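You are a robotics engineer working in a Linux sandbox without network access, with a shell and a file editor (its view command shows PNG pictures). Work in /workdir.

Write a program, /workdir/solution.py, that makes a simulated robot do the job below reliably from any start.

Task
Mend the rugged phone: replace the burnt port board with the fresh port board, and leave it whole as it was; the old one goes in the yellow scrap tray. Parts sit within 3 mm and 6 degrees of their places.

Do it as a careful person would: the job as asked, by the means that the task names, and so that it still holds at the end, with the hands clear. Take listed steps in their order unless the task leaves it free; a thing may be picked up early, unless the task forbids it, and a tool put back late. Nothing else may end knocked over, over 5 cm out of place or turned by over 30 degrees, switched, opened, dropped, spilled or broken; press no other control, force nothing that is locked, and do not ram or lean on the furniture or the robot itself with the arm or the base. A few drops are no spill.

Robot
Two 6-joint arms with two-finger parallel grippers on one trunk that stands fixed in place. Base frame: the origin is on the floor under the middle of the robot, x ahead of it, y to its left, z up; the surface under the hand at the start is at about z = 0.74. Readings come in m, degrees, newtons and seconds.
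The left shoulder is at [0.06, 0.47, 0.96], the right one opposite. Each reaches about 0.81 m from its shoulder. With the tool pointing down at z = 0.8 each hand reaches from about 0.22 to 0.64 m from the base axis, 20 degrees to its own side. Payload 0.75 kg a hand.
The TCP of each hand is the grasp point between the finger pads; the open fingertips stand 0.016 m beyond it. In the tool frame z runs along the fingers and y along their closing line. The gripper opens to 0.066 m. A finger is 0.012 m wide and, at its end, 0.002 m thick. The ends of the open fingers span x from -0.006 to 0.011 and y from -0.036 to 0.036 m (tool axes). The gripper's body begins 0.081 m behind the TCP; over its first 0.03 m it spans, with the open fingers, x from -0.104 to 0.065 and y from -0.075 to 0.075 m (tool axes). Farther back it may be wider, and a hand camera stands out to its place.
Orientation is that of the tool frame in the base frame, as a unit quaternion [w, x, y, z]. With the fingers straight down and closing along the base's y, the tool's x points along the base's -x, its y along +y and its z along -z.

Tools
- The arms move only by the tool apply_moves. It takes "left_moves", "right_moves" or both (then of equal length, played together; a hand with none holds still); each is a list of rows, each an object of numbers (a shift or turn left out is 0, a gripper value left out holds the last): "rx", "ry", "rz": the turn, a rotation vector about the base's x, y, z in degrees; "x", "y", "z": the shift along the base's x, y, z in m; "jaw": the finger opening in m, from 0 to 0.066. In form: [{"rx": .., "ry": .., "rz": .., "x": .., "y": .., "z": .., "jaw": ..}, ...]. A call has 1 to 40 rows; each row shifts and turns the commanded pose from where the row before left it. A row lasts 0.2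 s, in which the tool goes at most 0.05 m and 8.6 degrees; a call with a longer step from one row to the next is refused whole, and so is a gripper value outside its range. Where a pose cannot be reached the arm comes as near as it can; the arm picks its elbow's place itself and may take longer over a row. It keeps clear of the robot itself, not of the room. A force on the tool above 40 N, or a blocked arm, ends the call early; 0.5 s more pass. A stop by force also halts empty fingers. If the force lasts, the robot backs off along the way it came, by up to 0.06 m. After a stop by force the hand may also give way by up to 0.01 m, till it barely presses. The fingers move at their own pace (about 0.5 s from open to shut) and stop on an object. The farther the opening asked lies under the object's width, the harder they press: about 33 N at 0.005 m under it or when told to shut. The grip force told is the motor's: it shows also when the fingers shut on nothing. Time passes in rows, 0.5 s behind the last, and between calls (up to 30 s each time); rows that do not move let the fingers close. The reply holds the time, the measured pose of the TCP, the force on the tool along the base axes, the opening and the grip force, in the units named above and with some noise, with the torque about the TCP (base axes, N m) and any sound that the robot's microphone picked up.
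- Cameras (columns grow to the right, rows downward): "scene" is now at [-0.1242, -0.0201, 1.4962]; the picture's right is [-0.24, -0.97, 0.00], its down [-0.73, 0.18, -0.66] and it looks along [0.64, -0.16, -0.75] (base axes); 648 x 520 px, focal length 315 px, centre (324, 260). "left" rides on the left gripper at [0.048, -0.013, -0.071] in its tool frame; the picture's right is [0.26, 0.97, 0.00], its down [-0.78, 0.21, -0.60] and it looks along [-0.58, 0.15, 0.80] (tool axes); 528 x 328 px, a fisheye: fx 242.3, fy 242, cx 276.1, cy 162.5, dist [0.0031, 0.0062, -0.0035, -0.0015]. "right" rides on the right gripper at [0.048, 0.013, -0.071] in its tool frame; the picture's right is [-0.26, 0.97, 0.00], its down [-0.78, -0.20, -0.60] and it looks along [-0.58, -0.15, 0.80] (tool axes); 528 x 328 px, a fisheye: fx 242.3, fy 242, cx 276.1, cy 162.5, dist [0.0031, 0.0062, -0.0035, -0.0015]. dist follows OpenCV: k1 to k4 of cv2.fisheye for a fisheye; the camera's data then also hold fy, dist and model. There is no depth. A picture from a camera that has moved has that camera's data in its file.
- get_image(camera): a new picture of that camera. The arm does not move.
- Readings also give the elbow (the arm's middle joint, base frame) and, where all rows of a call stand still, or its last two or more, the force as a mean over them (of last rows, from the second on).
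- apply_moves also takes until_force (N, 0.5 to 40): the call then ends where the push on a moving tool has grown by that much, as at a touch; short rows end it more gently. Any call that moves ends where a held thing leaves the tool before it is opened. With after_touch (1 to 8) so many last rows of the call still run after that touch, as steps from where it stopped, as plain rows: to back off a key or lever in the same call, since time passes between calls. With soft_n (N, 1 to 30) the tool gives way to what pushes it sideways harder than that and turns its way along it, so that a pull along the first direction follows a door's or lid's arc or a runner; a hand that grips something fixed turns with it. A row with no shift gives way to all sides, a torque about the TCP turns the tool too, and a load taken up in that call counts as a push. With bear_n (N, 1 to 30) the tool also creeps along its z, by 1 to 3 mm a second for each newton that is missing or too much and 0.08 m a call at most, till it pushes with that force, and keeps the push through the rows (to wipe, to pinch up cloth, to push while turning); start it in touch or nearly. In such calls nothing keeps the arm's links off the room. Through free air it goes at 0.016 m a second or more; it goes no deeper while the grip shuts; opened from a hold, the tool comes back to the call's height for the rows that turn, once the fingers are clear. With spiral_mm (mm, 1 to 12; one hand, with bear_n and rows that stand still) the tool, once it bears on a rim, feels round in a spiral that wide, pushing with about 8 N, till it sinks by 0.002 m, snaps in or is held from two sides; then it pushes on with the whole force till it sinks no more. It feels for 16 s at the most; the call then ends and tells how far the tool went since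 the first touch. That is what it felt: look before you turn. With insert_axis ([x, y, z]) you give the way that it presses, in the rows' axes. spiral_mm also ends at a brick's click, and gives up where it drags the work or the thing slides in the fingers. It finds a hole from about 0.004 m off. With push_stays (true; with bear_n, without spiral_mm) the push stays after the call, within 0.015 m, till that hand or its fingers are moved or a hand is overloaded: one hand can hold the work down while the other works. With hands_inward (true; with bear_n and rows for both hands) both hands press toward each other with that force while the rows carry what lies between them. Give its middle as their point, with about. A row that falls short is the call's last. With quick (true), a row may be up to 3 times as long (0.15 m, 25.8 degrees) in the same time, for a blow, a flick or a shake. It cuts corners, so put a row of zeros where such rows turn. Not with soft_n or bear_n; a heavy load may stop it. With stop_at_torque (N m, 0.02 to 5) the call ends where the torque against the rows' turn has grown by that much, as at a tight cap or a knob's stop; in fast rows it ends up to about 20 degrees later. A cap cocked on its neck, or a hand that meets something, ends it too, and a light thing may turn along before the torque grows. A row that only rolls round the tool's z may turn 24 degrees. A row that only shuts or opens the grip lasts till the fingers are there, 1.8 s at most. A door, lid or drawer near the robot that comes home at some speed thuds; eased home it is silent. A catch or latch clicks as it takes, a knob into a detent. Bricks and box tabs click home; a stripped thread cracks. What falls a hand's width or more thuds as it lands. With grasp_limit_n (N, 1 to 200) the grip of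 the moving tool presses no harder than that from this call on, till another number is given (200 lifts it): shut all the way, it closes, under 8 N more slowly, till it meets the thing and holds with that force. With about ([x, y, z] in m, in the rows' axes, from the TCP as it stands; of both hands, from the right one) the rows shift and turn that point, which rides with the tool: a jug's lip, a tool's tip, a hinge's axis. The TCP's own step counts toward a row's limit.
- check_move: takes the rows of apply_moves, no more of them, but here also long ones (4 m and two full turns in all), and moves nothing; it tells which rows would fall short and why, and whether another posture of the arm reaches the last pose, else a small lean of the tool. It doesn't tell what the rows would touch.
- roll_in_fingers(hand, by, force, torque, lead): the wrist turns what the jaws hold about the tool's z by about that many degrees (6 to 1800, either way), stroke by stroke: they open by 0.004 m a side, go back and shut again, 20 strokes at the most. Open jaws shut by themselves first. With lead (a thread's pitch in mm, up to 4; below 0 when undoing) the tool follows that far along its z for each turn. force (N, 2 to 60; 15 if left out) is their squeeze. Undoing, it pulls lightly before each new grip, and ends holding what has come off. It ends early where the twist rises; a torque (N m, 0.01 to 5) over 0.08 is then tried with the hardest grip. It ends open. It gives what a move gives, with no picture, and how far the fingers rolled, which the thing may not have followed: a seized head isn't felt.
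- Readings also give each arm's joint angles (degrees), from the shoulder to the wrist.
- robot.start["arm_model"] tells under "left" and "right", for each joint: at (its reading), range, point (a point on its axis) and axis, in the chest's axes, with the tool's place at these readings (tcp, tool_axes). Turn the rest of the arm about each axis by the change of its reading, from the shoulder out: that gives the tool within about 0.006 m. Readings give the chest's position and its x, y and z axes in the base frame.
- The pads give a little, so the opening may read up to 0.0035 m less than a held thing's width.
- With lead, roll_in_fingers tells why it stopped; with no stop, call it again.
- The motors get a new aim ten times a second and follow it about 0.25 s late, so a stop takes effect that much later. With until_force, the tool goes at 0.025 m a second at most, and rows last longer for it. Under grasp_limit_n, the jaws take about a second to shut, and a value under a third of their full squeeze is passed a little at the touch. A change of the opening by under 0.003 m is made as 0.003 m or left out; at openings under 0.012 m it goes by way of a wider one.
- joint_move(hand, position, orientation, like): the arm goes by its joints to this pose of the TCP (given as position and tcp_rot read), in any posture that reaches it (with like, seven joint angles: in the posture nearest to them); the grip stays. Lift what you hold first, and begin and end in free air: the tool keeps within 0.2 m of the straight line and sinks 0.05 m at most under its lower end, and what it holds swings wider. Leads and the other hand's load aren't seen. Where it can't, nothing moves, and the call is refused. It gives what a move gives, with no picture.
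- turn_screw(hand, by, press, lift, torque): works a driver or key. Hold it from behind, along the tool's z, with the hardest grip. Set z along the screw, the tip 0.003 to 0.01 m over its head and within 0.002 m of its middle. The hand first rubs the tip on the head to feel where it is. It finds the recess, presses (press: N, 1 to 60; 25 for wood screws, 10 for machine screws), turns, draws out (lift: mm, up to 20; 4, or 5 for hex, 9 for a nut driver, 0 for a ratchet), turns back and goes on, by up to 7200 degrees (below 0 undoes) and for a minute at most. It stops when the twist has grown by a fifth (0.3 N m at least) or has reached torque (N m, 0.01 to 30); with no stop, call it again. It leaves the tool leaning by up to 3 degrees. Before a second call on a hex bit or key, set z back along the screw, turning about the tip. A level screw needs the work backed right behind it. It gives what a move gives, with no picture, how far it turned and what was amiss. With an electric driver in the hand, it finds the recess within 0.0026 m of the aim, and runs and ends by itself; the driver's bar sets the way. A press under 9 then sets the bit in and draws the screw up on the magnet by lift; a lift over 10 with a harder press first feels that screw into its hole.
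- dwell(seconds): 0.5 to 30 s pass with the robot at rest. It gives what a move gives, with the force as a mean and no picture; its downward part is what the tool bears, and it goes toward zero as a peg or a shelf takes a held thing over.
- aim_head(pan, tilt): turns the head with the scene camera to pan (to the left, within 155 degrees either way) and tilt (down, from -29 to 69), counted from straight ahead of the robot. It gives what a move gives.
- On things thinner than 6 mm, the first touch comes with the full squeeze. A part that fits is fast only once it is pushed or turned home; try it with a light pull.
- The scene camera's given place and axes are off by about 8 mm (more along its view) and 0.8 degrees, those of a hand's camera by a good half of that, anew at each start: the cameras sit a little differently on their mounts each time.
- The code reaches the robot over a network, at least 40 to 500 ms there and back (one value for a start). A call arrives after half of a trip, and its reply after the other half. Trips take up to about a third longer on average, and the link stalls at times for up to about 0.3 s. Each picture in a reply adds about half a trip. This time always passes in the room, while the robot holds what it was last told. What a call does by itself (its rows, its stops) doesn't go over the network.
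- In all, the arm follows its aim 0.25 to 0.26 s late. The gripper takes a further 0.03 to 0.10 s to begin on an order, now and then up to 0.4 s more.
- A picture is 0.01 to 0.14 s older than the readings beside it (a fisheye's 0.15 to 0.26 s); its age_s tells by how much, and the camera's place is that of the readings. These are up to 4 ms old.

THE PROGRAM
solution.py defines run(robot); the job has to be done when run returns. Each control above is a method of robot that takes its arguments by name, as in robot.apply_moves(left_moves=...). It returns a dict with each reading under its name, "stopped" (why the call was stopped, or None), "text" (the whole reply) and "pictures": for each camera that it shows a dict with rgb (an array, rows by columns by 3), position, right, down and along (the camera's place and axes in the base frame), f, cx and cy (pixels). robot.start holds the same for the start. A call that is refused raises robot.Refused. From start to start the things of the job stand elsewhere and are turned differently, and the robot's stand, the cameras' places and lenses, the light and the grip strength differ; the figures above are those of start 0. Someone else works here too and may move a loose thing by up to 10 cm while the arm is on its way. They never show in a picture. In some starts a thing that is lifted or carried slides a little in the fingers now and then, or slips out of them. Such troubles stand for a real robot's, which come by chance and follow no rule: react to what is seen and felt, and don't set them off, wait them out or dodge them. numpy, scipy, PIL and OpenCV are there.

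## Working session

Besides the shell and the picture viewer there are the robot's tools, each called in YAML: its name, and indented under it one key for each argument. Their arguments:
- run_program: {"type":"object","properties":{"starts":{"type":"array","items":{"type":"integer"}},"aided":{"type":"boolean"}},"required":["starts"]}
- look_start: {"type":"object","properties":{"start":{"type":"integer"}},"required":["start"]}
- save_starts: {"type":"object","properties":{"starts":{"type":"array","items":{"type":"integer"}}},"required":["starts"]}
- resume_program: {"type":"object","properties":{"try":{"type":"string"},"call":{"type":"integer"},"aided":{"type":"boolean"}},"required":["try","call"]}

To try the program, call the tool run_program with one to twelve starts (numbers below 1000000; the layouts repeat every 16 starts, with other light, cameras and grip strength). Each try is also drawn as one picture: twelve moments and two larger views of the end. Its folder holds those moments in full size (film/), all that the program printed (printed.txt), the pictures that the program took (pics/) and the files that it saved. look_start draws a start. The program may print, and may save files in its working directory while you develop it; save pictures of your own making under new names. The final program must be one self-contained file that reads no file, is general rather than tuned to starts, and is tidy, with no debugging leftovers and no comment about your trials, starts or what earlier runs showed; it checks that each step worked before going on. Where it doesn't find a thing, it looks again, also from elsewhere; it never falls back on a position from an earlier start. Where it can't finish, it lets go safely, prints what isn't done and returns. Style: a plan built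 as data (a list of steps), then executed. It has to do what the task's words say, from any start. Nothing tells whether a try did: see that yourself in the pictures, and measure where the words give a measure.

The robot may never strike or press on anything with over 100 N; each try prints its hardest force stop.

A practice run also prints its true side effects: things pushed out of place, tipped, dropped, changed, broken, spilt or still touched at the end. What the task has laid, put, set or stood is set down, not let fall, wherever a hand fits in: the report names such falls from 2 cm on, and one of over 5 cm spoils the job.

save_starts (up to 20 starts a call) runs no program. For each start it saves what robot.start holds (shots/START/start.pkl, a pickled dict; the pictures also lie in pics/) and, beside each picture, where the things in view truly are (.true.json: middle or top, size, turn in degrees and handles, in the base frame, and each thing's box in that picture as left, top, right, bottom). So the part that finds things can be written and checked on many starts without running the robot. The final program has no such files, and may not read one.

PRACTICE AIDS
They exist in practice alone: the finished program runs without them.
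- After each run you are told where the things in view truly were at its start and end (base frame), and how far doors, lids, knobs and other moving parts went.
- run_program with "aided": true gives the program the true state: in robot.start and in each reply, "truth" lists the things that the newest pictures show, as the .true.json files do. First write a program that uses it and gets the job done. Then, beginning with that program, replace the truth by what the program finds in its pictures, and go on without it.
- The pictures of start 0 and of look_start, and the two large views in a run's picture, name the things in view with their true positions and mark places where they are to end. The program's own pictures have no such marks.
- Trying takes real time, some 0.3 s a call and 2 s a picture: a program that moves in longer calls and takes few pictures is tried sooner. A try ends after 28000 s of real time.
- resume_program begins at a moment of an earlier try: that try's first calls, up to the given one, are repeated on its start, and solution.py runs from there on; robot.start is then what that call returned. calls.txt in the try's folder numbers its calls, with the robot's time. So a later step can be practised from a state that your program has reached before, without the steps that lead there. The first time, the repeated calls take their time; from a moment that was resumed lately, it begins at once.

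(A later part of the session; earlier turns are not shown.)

```bash
cd /workdir && wc -l src/*.py && cat dev/build.sh && cat dev/ed.py && cat src/a_geom.py src/b_model.py
```

```text
  106 src/a_geom.py
  116 src/b_model.py
  388 src/c_vision.py
  203 src/d_arm.py
  189 src/e_bench.py
  182 src/f_hand.py
  392 src/g_job.py
 1576 total
#!/bin/bash
# build.sh [extra files...]
cd /workdir; cat src/[a-g]_*.py "$@" > solution.py; python3 -m py_compile solution.py && wc -l solution.py
def sub(path, old, new, count=1):
    s=open(path).read()
    assert old in s, (path, old)
    open(path,'w').write(s.replace(old,new,count))
A,B,C,D,E,F,G=[f'/workdir/src/{n}.py' for n in 'a_geom b_model c_vision d_arm e_bench f_hand g_job'.split()]
"""Replace the burnt port board of the rugged phone with the fresh one.

The right hand does the work. Its camera fits simple models of the things to each picture; the screwed-down
holder fixes the work frame, and so tells where the fingertips truly are. The plan is at the end of this file.
"""
from collections import namedtuple
from itertools import islice

import cv2
import numpy as np
from scipy.optimize import linprog
from scipy.spatial.transform import Rotation

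MM = 0.001
DEG = np.pi / 180


class Trouble(Exception):
    """Something that keeps a step from being done."""


# ---------------------------------------------------------------- poses

def pose(position=(0, 0, 0), rotation=None):
    """A rigid pose as a 4 x 4 matrix."""
    out = np.eye(4)
    out[:3, 3] = position
    if rotation is not None:
        out[:3, :3] = rotation
    return out


def turn(axis, degrees):
    return Rotation.from_euler(axis, degrees, degrees=True).as_matrix()


def flat_pose(x, y, z, yaw=0.0):
    return pose((x, y, z), turn("z", yaw))


def hand_pose(position, yaw=0.0, pitch=0.0):
    """The hand pointing down, with its camera facing along the yaw and its tips leaning ahead by the pitch."""
    return pose(position, turn("z", yaw) @ turn("y", -pitch) @ np.diag([-1.0, 1.0, -1.0]))


def inverse(t):
    return pose(-t[:3, :3].T @ t[:3, 3], t[:3, :3].T)


def apply(t, points):
    return np.asarray(points) @ t[:3, :3].T + t[:3, 3]


def nudge(step):
    """The pose of a shift and a rotation vector, six numbers in all."""
    return pose(step[:3], Rotation.from_rotvec(step[3:]).as_matrix())


def as_step(t):
    return np.r_[t[:3, 3], Rotation.from_matrix(t[:3, :3]).as_rotvec()]


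def gap(target, actual):
    """Shift and rotation vector, along the outer axes, from one pose to another."""
    rotation = Rotation.from_matrix(target[:3, :3] @ actual[:3, :3].T)
    return np.r_[target[:3, 3] - actual[:3, 3], rotation.as_rotvec()]


def shifted(t, step):
    """A pose shifted along the outer axes and, with six numbers, turned about them."""
    rotation = t[:3, :3] if len(step) == 3 else nudge(step)[:3, :3] @ t[:3, :3]
    return pose(t[:3, 3] + step[:3], rotation)


def raised(t, height):
    return shifted(t, np.array([0, 0, height]))


def yaw_of(t):
    return np.degrees(np.arctan2(t[1, 0], t[0, 0]))


def tilt_of(t):
    return np.degrees(np.arccos(min(t[2, 2], 1)))


def wrap(degrees):
    return (degrees + 180) % 360 - 180


def spread(shift_mm, turn_deg):
    """Six sizes for a pose's shift and turn; each argument is one number or three."""
    return np.r_[np.broadcast_to(shift_mm, 3) * MM, np.broadcast_to(turn_deg, 3) * DEG]


def lattice(x=None, y=None, z=None, rx=None, ry=None, rz=None):
    """All steps with some shifts (mm) and turns (degrees), each given as its reach and stride."""
    values = [np.arange(-int(axis[0] / axis[1]), int(axis[0] / axis[1]) + 1) * axis[1] if axis else [0]
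              for axis in (x, y, z, rx, ry, rz)]
    return np.stack(np.meshgrid(*values), -1).reshape(-1, 6) * spread(1, 1)


def grid(half_x, half_y, cell):
    """Places on a level grid about the origin, by rows of y and columns of x."""
    return np.stack(np.meshgrid(*[np.arange(-int(half / cell), int(half / cell) + 1) * cell
                                  for half in (half_x, half_y)], [0.0]), -1)[:, :, 0]


# ---------------------------------------------------------------- what the things look like
# A shape is a list of upright blocks: x, y, width, length, corner radius, bottom, top (mm) and colour. A block's top
# shows as an edge; with "foot" its bottom does too, with "plain" neither does, and a "hollow" block is edges alone.
# A "soft" block marks a shape that is rounded off, so that only its outline shows, and less sharply.

BENCH_Z = 0.74
COLOURS = {"bench": (120, 150, 130), "blue": (60, 80, 130), "black": (45, 47, 48), "orange": (200, 105, 45),
           "steel": (175, 180, 180), "green": (90, 160, 115), "gold": (225, 205, 120), "rest": (165, 165, 160),
           "yellow": (170, 145, 20), "floor": (125, 130, 135), "label": (175, 180, 170), "band": (45, 135, 80),
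           "flex": (200, 125, 50), "brown": (45, 36, 25), "foil": (100, 103, 98), "rib": (62, 64, 66),
           "tin": (220, 222, 222), "brass": (125, 95, 30)}


def disc(x, y, size, bottom, top, colour):
    return (x, y, size, size, size / 2, bottom, top, colour)


def capped(x, y, width, length, radius, bottom, top, side, colour):
    return [(x, y, width, length, radius, bottom, top - 0.05, side, "plain"),
            (x, y, width, length, radius, top - 0.05, top, colour)]


def rib(x, y, width, length, height):
    return (x, y, width, length, 0, 7, 7 + height, "rib", "foot")


def brackets(y, width, length, across, along, height):
    """Four corner brackets, 1.4 mm thick, round a pocket."""
    w, l = width / 2 + 1.4, length / 2 + 1.4
    return [block for i in (-1, 1) for j in (-1, 1) for block in (
        rib(i * (w - across / 2), y + j * (l - 0.7), across, 1.4, height),
        rib(i * (w - 0.7), y + j * (l - along / 2), 1.4, along, height))]


def walls(width, length, thickness, bottom, top):
    across, along, rest = width - thickness, length - thickness, (thickness / 2, bottom, top, "yellow", "plain")
    return [block for side in (-0.5, 0.5) for block in (
        (0, side * along, across, thickness, *rest), (side * across, 0, thickness, along, *rest))]


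def board(base, metal, pads):
    return ([(0, 0, 56.3, 20.2, 1, 0, 1.15, base)] + capped(14.7, -1.8, 18.7, 11.6, 0.3, 1.15, 7.75, base, metal)
            + capped(0.15, 6.4, 7.6, 7, 0.5, 1.15, 4.1, base, metal)
            + [(x, -4.5, 4.2, 5.3, 0.2, 1.15, 1.65, pads) for x in (-22.05, -14.05)])


SHAPES = {
    "holder": [(0, 0, 116, 200, 6, 0, 10, "blue", "foot")]
    + [disc(x, y, 6.2, 10, 10.5, "steel") for x in (-51.1, 51.1) for y in (-93.6, 93.6)],
    "phone": [(0, 0, 75.8, 159.8, 7, 0, 7, "black", "foot"), (0, 19, 70.3, 114.4, 1, 7, 7.05, "floor"),
              (0, -61.15, 75.5, 37.6, 7, 7, 18.5, "black"), (6, -61.2, 46.25, 22.15, 5.5, 18.5, 19.6, "orange")]
    + [disc(x, -61.2, 11.75, 19.6, 20.4, "steel") for x in (4, 19.05)]
    + [disc(x, -61.2, 7.65, 20.4, 20.45, "black") for x in (4, 19.05)]
    + [disc(x, y, 3.55, 18.5, 18.8, "steel") for x in (-31.1, 31.1) for y in (-48.3, -73.4)]
    + brackets(62.05, 57.2, 21.2, 10.4, 8.9, 2.85) + brackets(5.95, 49.05, 77.05, 15.5, 13.85, 2.6)
    + [rib(-12.1, y, 13.5, 1.75, 4.3) for y in (50.55, 73.55)]
    + [rib(x, y, 2.4, 12.4, 4.7) for x in (-33.25, 33.25) for y in (-31.6, 70.1)],
    "cover": [(0, 0, 76.2, 121.8, 5.5, 0, 12.9, "orange", "foot"),
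              (0, -7.8, 23.6, 51.6, 3.3, 12.9, 21.6, "black", "foot")],
    "battery": capped(0, -11.9, 48.15, 76.3, 2.1, 0, 9.6, "foil", "label")
    + [(0, 22.15, 48.15, 8.2, 0.2, 9.6, 9.65, "band"), (-16, 37.2, 12.35, 26.6, 0.3, 9.85, 10.45, "flex")],
    "speaker": [(0, 0, 21.85, 19.85, 2.4, 0, 7.8, "black", "foot"), (0, 0, 16.25, 14.15, 3.4, 7.8, 8.1, "steel")],
    "upturned speaker": [(0, 0, 20.85, 20.85, 2.4, 0, 8.1, "black", "foot", "soft")],
    "speaker on edge": [(0, 0, 7.8, 20.85, 0, 0, 20.85, "black", "foot", "soft"),
                        (4, 0, 0.4, 15.2, 0, 2.8, 18, "steel", "foot")],
    "burnt board": board("brown", "brown", "brass"),
    "fresh board": board("green", "tin", "gold"),
    "board rest": [(0, 0, 90, 60, 5.2, 0, 3.85, "rest"), (0, 0, 44, 10, 0.5, 3.85, 12, "rest", "plain")],
    "tray": [(0, 0, 108, 88, 8, 0, 25, "yellow", "hollow", "soft"), (0, 0, 106, 85, 8, 0, 4, "yellow", "foot")]
    + walls(106, 85, 4, 0, 23) + walls(108, 88, 5, 23, 25),
}

# The speaker is so small that it may tumble if it falls; these are the forms in which it is then found.
FORMS = {"speaker": ["speaker", "upturned speaker", "speaker on edge"]}

Part = namedtuple("Part", "seat ribs leeway")
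Grasp = namedtuple("Grasp", "pose width opening")


def part(seat, ribs, leeway):
    """A part's seat in the phone, the height of the ribs round it and how far off it may lie there (mm, degrees)."""
    return Part(pose(np.array(seat) * MM), ribs * MM, spread(leeway[:3], (4, 4, leeway[3])))


def grasp(tips, yaw, pitch, width, opening):
    """The hand's pose on a shape, its width between the fingers and their opening before and after (mm, degrees)."""
    return Grasp(hand_pose(np.array(tips) * MM, yaw, pitch), width * MM, opening * MM)


PARTS = {
    "cover": part((0, 19, 7), 4.7, (1.6, 1.6, 3.2, 1.5)),
    "battery": part((0, 17.9, 7), 2.6, (1.1, 1.1, 1.5, 1.5)),
    "speaker": part((-16.7, 62, 8.3), 3.0, (1.8, 1.2, 1.5, 4.5)),
    "burnt board": part((0, 62, 7), 2.85, (1.1, 1.1, 1.5, 2.0)),
    "fresh board": part((0, 62, 7), 2.85, (1.1, 1.1, 1.5, 2.0)),
}

GRASPS = {
    "cover": grasp((0, -7.8, 14.8), 0, 0, 50.8, 62),
    "battery": grasp((0, -12, 2.4), 90, 0, 47.1, 60),
    "speaker": grasp((0, 0, 4.4), 0, 12, 18.8, 28),
    "upturned speaker": grasp((2, 0, 4), 0, -31, 19.8, 30),
    "speaker on edge": grasp((0, 0, 12), 0, 0, 19.8, 30),
    "burnt board": grasp((13.4, -1.75, 3.6), 0, 16, 10.8, 19),
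    "fresh board": grasp((13.4, -1.75, 3.6), 0, 16, 10.8, 19),
}

# The hand's frame lies between the fingertips. A finger is given by its edges and by cuts across it (mm).
TIPS = pose((4.3 * MM, 0, 15 * MM))
MOUNT = nudge(np.array([42.7, 11.0, -83.0, -25.68, -33.36, 100.83]) * spread(1, 1))
FINGER_EDGES = [((-5.8, 0.06, -2.16), (-29.55, 6.63, -66), 30), ((3.5, -0.05, 0), (-3.5, -0.13, -0.05), 8),
                ((11.71, 17.73, -36), (5.04, 2.23, -1.44), 24)]
FINGER_CUTS = [(0, -5, 5, 0, 1.6), (-55, -25.5, 15.4, 5.5, 26.3), (-62, -28, 23, 6.2, 26), (-66, -30, 24.7, 6.6, 26),
               (-71, -31.5, 24, 7, 26), (-76, -32, 20, 7.5, 26), (-92, -32, 20, 8, 26)]
```

```bash
cd /workdir && cat src/c_vision.py
```

```text
# ---------------------------------------------------------------- pictures

DARK_LEVEL = 15.0
LENS_CIRCLE = 262


class View:
    """One picture with its lens and the camera's pose."""

    def __init__(self, picture):
        self.rgb = np.ascontiguousarray(picture["rgb"])
        self.focal = np.array([picture["f"], picture.get("fy", picture["f"])])
        self.centre = np.array([picture["cx"], picture["cy"]])
        self.dist = picture.get("dist") if picture.get("model") == "fisheye" else None
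        axes = np.array([picture["right"], picture["down"], picture["along"]]).T
        self.pose = pose(picture["position"], Rotation.from_matrix(axes).as_matrix())
        self.colour = self.rgb.astype(np.float32) + DARK_LEVEL
        self.clear = np.ones(self.rgb.shape[:2], np.uint8)
        if self.dist is not None:
            v, u = np.indices(self.clear.shape)
            self.clear[np.hypot(u - self.centre[0], v - self.centre[1]) > LENS_CIRCLE] = 0

    def _bend(self, angle):
        k, a2 = self.dist, angle * angle
        return 1 + a2 * (k[0] + a2 * (k[1] + a2 * (k[2] + a2 * k[3])))

    def pixels(self, points):
        """Pixels of points given in the camera's frame."""
        xy, z = points[..., :2], points[..., 2:]
        if self.dist is None:
            return self.centre + self.focal * xy / np.maximum(z, 1e-6)
        radius = np.linalg.norm(xy, axis=-1, keepdims=True) + 1e-12
        angle = np.arctan2(radius, z)
        return self.centre + self.focal * xy / radius * angle * self._bend(angle)

    def project(self, points):
        return self.pixels(apply(inverse(self.pose), points))

    def rays(self, pixels):
        """Unit directions of pixels, in the camera's frame."""
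        xy = (np.asarray(pixels, float) - self.centre) / self.focal
        radius = np.linalg.norm(xy, axis=-1, keepdims=True) + 1e-12
        angle = np.arctan(radius) if self.dist is None else radius
        for _ in range(0 if self.dist is None else 4):
            angle = radius / self._bend(angle)
        return np.concatenate([np.sin(angle) * xy / radius, np.cos(angle)], -1)

    def cover(self, solids):
        """A mask of what some convex solids cover, each given by its corners."""
        covered = np.zeros_like(self.clear)
        for corners in solids:
            cv2.fillConvexPoly(covered, cv2.convexHull(self.project(corners).round().astype(np.int32)), 1)
        return cv2.dilate(covered, np.ones((3, 3), np.uint8))

    def hide(self, solids):
        self.clear = self.clear * (1 - self.cover(solids))

    def sees(self, pixels):
        return sample(self.clear, pixels, cv2.INTER_NEAREST) > 0


def sample(image, pixels, mode=cv2.INTER_LINEAR):
    """The image's values at an array of pixel places; zero outside of it."""
    flat = np.asarray(pixels, np.float32).reshape(-1, 2)
    padded = np.zeros(((len(flat) // 1024 + 1) * 1024, 2), np.float32)
    padded[:len(flat)] = flat
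    values = cv2.remap(image, padded.reshape(-1, 1024, 2), None, mode)
    values = values.reshape(len(padded), *image.shape[2:])[:len(flat)]
    return values.reshape(np.shape(pixels)[:-1] + image.shape[2:])


# ---------------------------------------------------------------- shapes and their edges

SIDE_SHADE = 0.5
FAINT_STEP = 0.16
SEARCH_CELLS = 110
COLOUR_WEIGHT = np.eye(3) - 0.5 / 3
FIXED = spread(0, 0)
FLAT = spread((1, 1, 0), (0, 0, 1))
ASKEW = spread(4, 7)

Match = namedtuple("Match", "share count")
Marks = namedtuple("Marks", "points normals steps tangents", defaults=[None])


def outline(width, length, radius):
    """Points 2 mm apart round a rectangle with rounded corners, and the tangents there."""
    def middles(run):
        count = max(round(run / (2 * MM)), 0)
        return (np.arange(count) + 0.5) / max(count, 1)

    points, tangents, half = [], [], np.array([width, length]) / 2
    for out in np.array([[1, 0], [0, 1], [-1, 0], [0, -1]]):
        along = np.array([-out[1], out[0]])
        run = 2 * (abs(along) @ half - radius)
        for share in middles(run):
            points.append(out * half + along * run * (share - 0.5))
            tangents.append(along)
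        for a in middles(radius * np.pi / 2) * np.pi / 2:
            points.append((out + along) * (half - radius) + radius * (out * np.cos(a) + along * np.sin(a)))
            tangents.append(along * np.cos(a) - out * np.sin(a))
    return np.array(points), np.array(tangents)


class Shape:
    """A solid built of upright blocks, with points along its edges."""

    def __init__(self, name):
        self.name, self.grasp, blocks = name, GRASPS.get(name), SHAPES[name]
        solid = [block for block in blocks if "hollow" not in block]
        self.blocks = np.array([block[:7] for block in solid], float) * MM
        self.colours = np.array([COLOURS[block[7]] for block in solid], float)
        points, tangents, self.solids = [], [], []
        for block in blocks:
            x, y, width, length, radius, bottom, top = np.array(block[:7]) * MM
            ring, along = outline(width, length, radius)
            rings = [np.c_[ring + (x, y), np.full(len(ring), z)] for z in (top, bottom)]
            self.solids.append(np.vstack(rings))
            for edge in rings[:0 if "plain" in block else 2 if "foot" in block else 1]:
                points.append(edge)
                tangents.append(np.c_[along, np.zeros(len(ring))])
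        self.points, self.tangents = np.vstack(points), np.vstack(tangents)
        self.size = abs(np.vstack(self.solids)).max(0)
        self.blur, self.shade = (2, 1) if any("soft" in block for block in blocks) else (1, SIDE_SHADE)

    def cast(self, origin, rays):
        """Distance and colour of what each ray meets first."""
        x, y, width, length, radius, bottom, top = self.blocks.T
        half = np.c_[width, length, top - bottom] / 2
        start = origin - np.c_[x, y, (top + bottom) / 2]
        rays = np.where(abs(rays) < 1e-9, 1e-9, rays)
        middle, reach = -start / rays[:, None], half / abs(rays)[:, None]
        enter, leave = middle - reach, (middle + reach).min(-1)
        depth, level = enter.max(-1), enter.argmax(-1) == 2
        depth[(depth > leave) | (leave < 0)] = np.inf
        i, j = np.nonzero(np.isfinite(depth))
        hit = start[j, :2] + rays[i, :2] * depth[i, j, None]
        inner = half[j, :2] - radius[j, None]
        corner = (abs(hit) > inner).all(1) & (np.linalg.norm(abs(hit) - inner, axis=1) > radius[j])
        i, j, off = i[corner], j[corner], (hit - np.sign(hit) * inner)[corner]
        a, b = (rays[i, :2] ** 2).sum(1), (off * rays[i, :2]).sum(1)
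        root = b * b - a * ((off ** 2).sum(1) - radius[j] ** 2)
        farther = depth[i, j] - (b + np.sqrt(np.maximum(root, 0))) / a
        depth[i, j] = np.where((root > 0) & (b < 0) & (farther < leave[i, j]), farther, np.inf)
        level[i, j] = False
        rows, first = np.arange(len(rays)), depth.argmin(1)
        return depth[rows, first], self.colours[first] * np.where(level[rows, first], 1, self.shade)[:, None]


class Fingers:
    """The fingers at some opening, in the hand's frame, whose origin lies between their tips."""

    blur = 1

    def __init__(self, width):
        sides, half = [np.array([1, side, 1]) * MM for side in (-1, 1)], np.array([0, width / 2 / MM, 0])
        points, tangents = [], []
        for side in sides:
            for start, end, count in FINGER_EDGES:
                points.append((np.linspace(start, end, count) + half) * side)
                tangents.append(np.tile(np.subtract(start, end) * side * side[1], (count, 1)))
        self.points, tangents = np.vstack(points), np.vstack(tangents)
        self.tangents = tangents / np.linalg.norm(tangents, axis=1, keepdims=True)
        cuts = np.array(FINGER_CUTS, float)
        cuts = np.vstack([np.linspace(cuts[0], cuts[1], 6)[:-1], cuts[1:]])
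        rings = np.stack([cuts[:, [x, y, 0]] for x in (1, 2) for y in (3, 4)], 1) + half
        self.solids = [pair * side for side in sides for pair in np.concatenate([rings[1:], rings[:-1]], 1)]


class Body:
    """A shape at a pose in the work frame. While it is held, it is known by the marks on its face."""

    def __init__(self, shape, at, name=None):
        self.shape, self.pose, self.name, self.marks = shape, at, name, None

    def solids(self):
        return [apply(self.pose, corners) for corners in self.shape.solids]


def cast(bodies, origin, rays):
    """Distance and colour that the bodies, or the bench behind them, show along some rays."""
    depth, colour = np.full(len(rays), np.inf), np.tile(np.array(COLOURS["bench"], float), (len(rays), 1))
    for body in bodies:
        d, c = body.shape.cast(apply(inverse(body.pose), origin), rays @ body.pose[:3, :3])
        colour[d < depth] = c[d < depth]
        depth = np.minimum(depth, d)
    return depth, colour


def heights(bodies, places):
    """The height of the bodies, or of the bench, at some places."""
    origin = places.mean(0) + (0, 0, 50)
    rays = (places - origin) / np.linalg.norm(places - origin, axis=1, keepdims=True)
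    return np.maximum(origin[2] + cast(bodies, origin, rays)[0] * rays[:, 2], BENCH_Z)


def shape_marks(view, body, bodies, anywhere=False):
    """The points on a body's edges that a view should show, with the step in colour across each."""
    local = inverse(view.pose) @ body.pose
    index = np.nonzero(view.sees(view.pixels(apply(local, body.shape.points))) | anywhere)[0]
    points, tangents = body.shape.points[index], body.shape.tangents[index]
    seen = apply(local, points)
    pixels = view.pixels(seen)
    along = view.pixels(apply(local, points + tangents * 0.1 * MM)) - pixels
    normals = along[:, ::-1] * (1, -1) / (np.linalg.norm(along, axis=1, keepdims=True) + 1e-12)
    rays = view.rays(np.vstack([pixels, pixels + normals, pixels - normals]))
    depth, colour = cast(bodies, view.pose[:3, 3], rays @ view.pose[:3, :3].T)
    if isinstance(body.shape, Fingers):
        colour[2 * len(index):] = COLOURS["black"]
    tones = np.log(colour + DARK_LEVEL).reshape(3, -1, 3)
    steps = (tones[1] - tones[2]) @ COLOUR_WEIGHT
    keep = depth[:len(index)] > np.linalg.norm(seen, axis=1) - 0.3 * MM
    keep &= np.linalg.norm(steps, axis=1) > FAINT_STEP
    return Marks(points[keep], normals[keep], steps[keep], tangents[keep])


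def face_marks(view, body):
    """The sharpest edges that a picture shows within a body's outline, as points on that body; None if too few."""
    def on_body(pixels):
        local = inverse(body.pose) @ view.pose
        rays = view.rays(pixels) @ local[:3, :3].T
        return local[:3, 3] + rays * body.shape.cast(local[:3, 3], rays)[0][:, None]

    inside = view.cover(body.solids())
    inside[inside > 0] = np.isfinite(on_body(np.argwhere(inside)[:, ::-1])[:, 2])
    inside = cv2.erode(inside, np.ones((7, 7), np.uint8)) * cv2.erode(view.clear, np.ones((3, 3), np.uint8))
    tone = np.log(cv2.GaussianBlur(view.colour, (0, 0), 1.0))
    dx, dy = ((cv2.Sobel(tone.mean(2), -1, *order) * 1000).astype(np.int16) for order in ((1, 0), (0, 1)))
    v, u = np.nonzero(cv2.Canny(dx, dy, 350, 500, L2gradient=True) * inside)
    if len(v) < 40:
        return None
    pixels, normals = np.c_[u, v], np.c_[dx[v, u], dy[v, u]] / np.hypot(dx[v, u], dy[v, u])[:, None]
    steps = (sample(tone, pixels + 1.5 * normals) - sample(tone, pixels - 1.5 * normals)) @ COLOUR_WEIGHT
    sizes = np.linalg.norm(steps, axis=1)
    best = np.argsort(-sizes)[:min(400, (sizes > 0.35 * np.percentile(sizes, 90)).sum())]
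    edges = Edges(view, body, Marks(on_body(pixels[best]), normals[best], steps[best]))
    edges.find(2)
    keep = (edges.weights > 0) & (abs(edges.errors()) < 1)
    return Marks(on_body(edges.targets[keep]), edges.normals[keep], steps[best][keep])


def edges_of(view, body, bodies):
    return Edges(view, body, body.marks or shape_marks(view, body, bodies))


class Edges:
    """The marks of a body in a view."""

    def __init__(self, view, body, marks):
        self.view, self.body, self.points, self.normals = view, body, marks.points, marks.normals
        self.pixels = view.project(apply(body.pose, self.points))
        self.sizes = np.linalg.norm(marks.steps, axis=1)
        self.filters = (marks.steps / self.sizes[:, None]) @ COLOUR_WEIGHT

    def find(self, reach):
        """Seek each edge along its normal; notes its place and how strong it is there."""
        view, offsets = self.view, np.arange(-2 * reach - 4, 2 * reach + 5) / 2
        across = self.pixels[:, None] + offsets[:, None] * self.normals[:, None]
        along = self.normals[:, None, ::-1] * (1, -1)
        colours = sum(sample(view.colour, across + s * along) for s in (-1, 0, 1)) / 3 + 1e-3
        steps = (colours[:, 4:] + colours[:, 3:-1] - colours[:, 1:-3] - colours[:, :-4]) * 0.75
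        clear, offsets, colours = view.sees(across), offsets[2:-2], colours[:, 2:-2]
        steps[~(clear[:, 4:] & clear[:, :-4])] = 0
        rise = np.einsum("nkc,nc->nk", steps / np.maximum(colours, DARK_LEVEL), self.filters)
        peak = (rise[:, 1:-1] >= rise[:, 2:]) & (rise[:, 1:-1] > rise[:, :-2])
        merit = np.minimum(rise[:, 1:-1] / self.sizes[:, None], 0.8) * (1 - 0.4 * abs(offsets[1:-1]) / reach)
        rows, best = np.arange(len(rise)), np.where(peak, merit, -1).argmax(1) + 1
        strength = rise[rows, best] * peak[rows, best - 1]
        self.weights = (strength > np.maximum(0.2 * self.sizes, FAINT_STEP / 2)) * np.clip(strength / 0.5, 0, 1)
        plain = np.einsum("nkc,nc->nk", steps, self.filters / np.maximum(colours[rows, best], DARK_LEVEL))
        near = abs(np.arange(len(offsets)) - best[:, None]) <= 2
        best = np.where(near, plain, -np.inf)[:, 1:-1].argmax(1) + 1
        low, top, high = plain[rows, best - 1], plain[rows, best], plain[rows, best + 1]
        fine = np.clip((high - low) / np.maximum(2 * (2 * top - low - high), 1e-6), -1, 1) / 2
        self.targets = self.pixels + (offsets[best] + fine)[:, None] * self.normals

    def errors(self):
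        return ((self.view.project(apply(self.body.pose, self.points)) - self.targets) * self.normals).sum(1)

    def scores(self, steps, blur, by_camera=False):
        """How well the picture shows the edges after each of some steps of the body, or turns of the camera."""
        view, local, scores = self.view, inverse(self.view.pose) @ self.body.pose, []
        tone, across = np.log(cv2.GaussianBlur(view.colour, (0, 0), blur)), self.normals * blur * 1.3
        for chunk in np.array_split(steps, len(steps) // 1000 + 1):
            turns = Rotation.from_rotvec(chunk[:, 3:]).as_matrix()
            pixels = view.pixels(apply(local, self.points) @ turns if by_camera else
                                 apply(local, self.points @ turns.transpose(0, 2, 1) + chunk[:, None, :3]))
            rise = np.einsum("knc,nc->kn", sample(tone, pixels + across) - sample(tone, pixels - across), self.filters)
            clear = view.sees(pixels + 1.5 * across) & view.sees(pixels - 1.5 * across)
            scores.append((np.clip(rise / self.sizes, -0.3, 0.6) * clear).sum(1))
        return np.concatenate(scores)


def slopes(view, local, points, normals):
    """How far points move along their normals in the picture as their frame is nudged."""
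    seen = apply(local, points)
    pixels = view.pixels(seen)
    rates = np.stack([((view.pixels(seen + axis * 1e-6) - pixels) * normals).sum(1) / 1e-6
                      for axis in local[:3, :3].T], 1)
    return np.c_[rates, np.cross(points, rates)]


def fit(views, bodies, loose, reaches=(6, 4, 2, 2), priors=None):
    """Move the cameras and the bodies in loose, each within its doubt, till their edges meet the pictures'.

    Returns, for each of these bodies, the share of its edge points that agree and the number in sight.
    """
    things, fitted = list(loose), [thing for thing in loose if thing not in views]
    priors = [(priors or {}).get(thing, thing.pose) for thing in things]
    sigma = np.concatenate([np.maximum(loose[thing], 1e-7) for thing in things])
    for reach in reaches:
        edges = [edges_of(view, body, bodies) for view in views for body in fitted]
        for e in edges:
            e.find(max(reach, 2 * e.body.shape.blur))
        for width in (reach, reach / 2, max(reach / 3, 0.8), max(reach / 4, 0.6)):
            matrix = np.diag(sigma ** -2)
            vector = np.concatenate([as_step(inverse(p) @ t.pose) for p, t in zip(priors, things)]) / sigma ** 2
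            for e in edges:
                errors, local = e.errors(), inverse(e.view.pose) @ e.body.pose
                rows = np.zeros((len(errors), len(sigma)))
                for k, thing in enumerate(things):
                    if thing is e.body:
                        rows[:, 6 * k:6 * k + 6] = slopes(e.view, local, e.points, e.normals)
                    elif thing is e.view:
                        rows[:, 6 * k:6 * k + 6] = -slopes(e.view, np.eye(4), apply(local, e.points), e.normals)
                weights = e.weights / (e.body.shape.blur ** 2 + (errors / width) ** 2) ** 2
                matrix += rows.T @ (rows * weights[:, None])
                vector += rows.T @ (errors * weights)
            for thing, step in zip(things, -np.linalg.solve(matrix, vector).reshape(-1, 6)):
                thing.pose = thing.pose @ nudge(step)
    agree = {body: np.concatenate([(abs(e.errors()) < 1.2 * body.shape.blur) & (e.weights > 0)
                                   for e in edges if e.body is body]) for body in fitted}
    return {body: Match(a.sum() / max(len(a), 1), len(a)) for body, a in agree.items()}


def best_step(steps, scores):
    """The step with the highest score; of steps that are nearly as good, the shortest."""
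    lengths = ((steps / np.maximum(abs(steps).max(0), 1e-9)) ** 2).sum(1)
    return nudge(steps[(scores - 0.02 * lengths * (abs(scores).max() + 1)).argmax()])


def snap(view, bodies, marks, steps):
    """Turn the camera by that of some steps after which the edges of the bodies in marks show best."""
    scores = sum(edges_of(view, body, bodies).scores(steps, 2.0, by_camera=True) for body in marks)
    view.pose = view.pose @ best_step(steps, scores)


def scan(views, bodies, body, steps):
    """Move a body by that of some steps, in its own frame, after which its edges show best."""
    scores = sum(edges_of(view, body, bodies).scores(steps, 1.5) for view in views)
    body.pose = body.pose @ best_step(steps, scores)


def seek(view, shape, likely, turned=180):
    """The level poses, best first, at which a picture shows a shape's edges. Those near a likely one count more."""
    cell = np.clip(shape.size[:2].min() / 12, 1.4 * MM, 4 * MM)
    margin, span = int(np.linalg.norm(shape.size[:2]) / cell) + 3, 2 * SEARCH_CELLS + 1
    area = grid(*[(SEARCH_CELLS + margin + 0.5) * cell] * 2, cell) + likely[:3, 3]
    ways = np.linalg.norm(area - likely[:3, 3], axis=-1)[margin:-margin, margin:-margin]
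    tone, plans, found = np.log(cv2.GaussianBlur(view.colour, (0, 0), 0.7)), {}, []
    for height in set(shape.points[:, 2]):
        pixels = view.project(area + (0, 0, height))
        plan = np.where(view.sees(pixels)[..., None], sample(tone, pixels), np.nan)
        plans[height] = cv2.GaussianBlur(plan, (3, 3), 0)
    for yaw in range(-turned, turned, 6):
        body = Body(shape, likely @ flat_pose(0, 0, 0, yaw))
        scores = -np.float32(ways / (16 * cell) + 4 * abs(yaw) / turned)
        marks, rotation = shape_marks(view, body, [body], anywhere=True), body.pose[:2, :2].T
        edges = Edges(view, body, marks)
        places = edges.points[:, :2] @ rotation / cell + margin
        sides = marks.tangents[:, 1::-1] * (-1.3, 1.3) @ rotation
        for k in np.linspace(0, len(places) - 1, 70).astype(int):
            corners = np.rint([places[k] + sides[k], places[k] - sides[k]]).astype(int)
            one, other = (plans[edges.points[k, 2]][y:y + span, x:x + span] for x, y in corners)
            rise = cv2.transform(one - other, edges.filters[k:k + 1] / edges.sizes[k])
            scores += np.nan_to_num(np.clip(rise, -0.3, 0.5))
        for _ in range(3):
            _, score, _, (column, row) = cv2.minMaxLoc(scores)
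            cv2.circle(scores, (column, row), margin // 2, -99, -1)
            found.append((score, pose(area[row + margin, column + margin], body.pose[:3, :3])))
    best = []
    for _, at in sorted(found, key=lambda entry: -entry[0]):
        steps = [gap(at, other) for other in best]
        if len(best) < 6 and all(np.linalg.norm(step[:2]) > 15 * MM or abs(step[5]) > 45 * DEG for step in steps):
            best.append(at)
    return best
```

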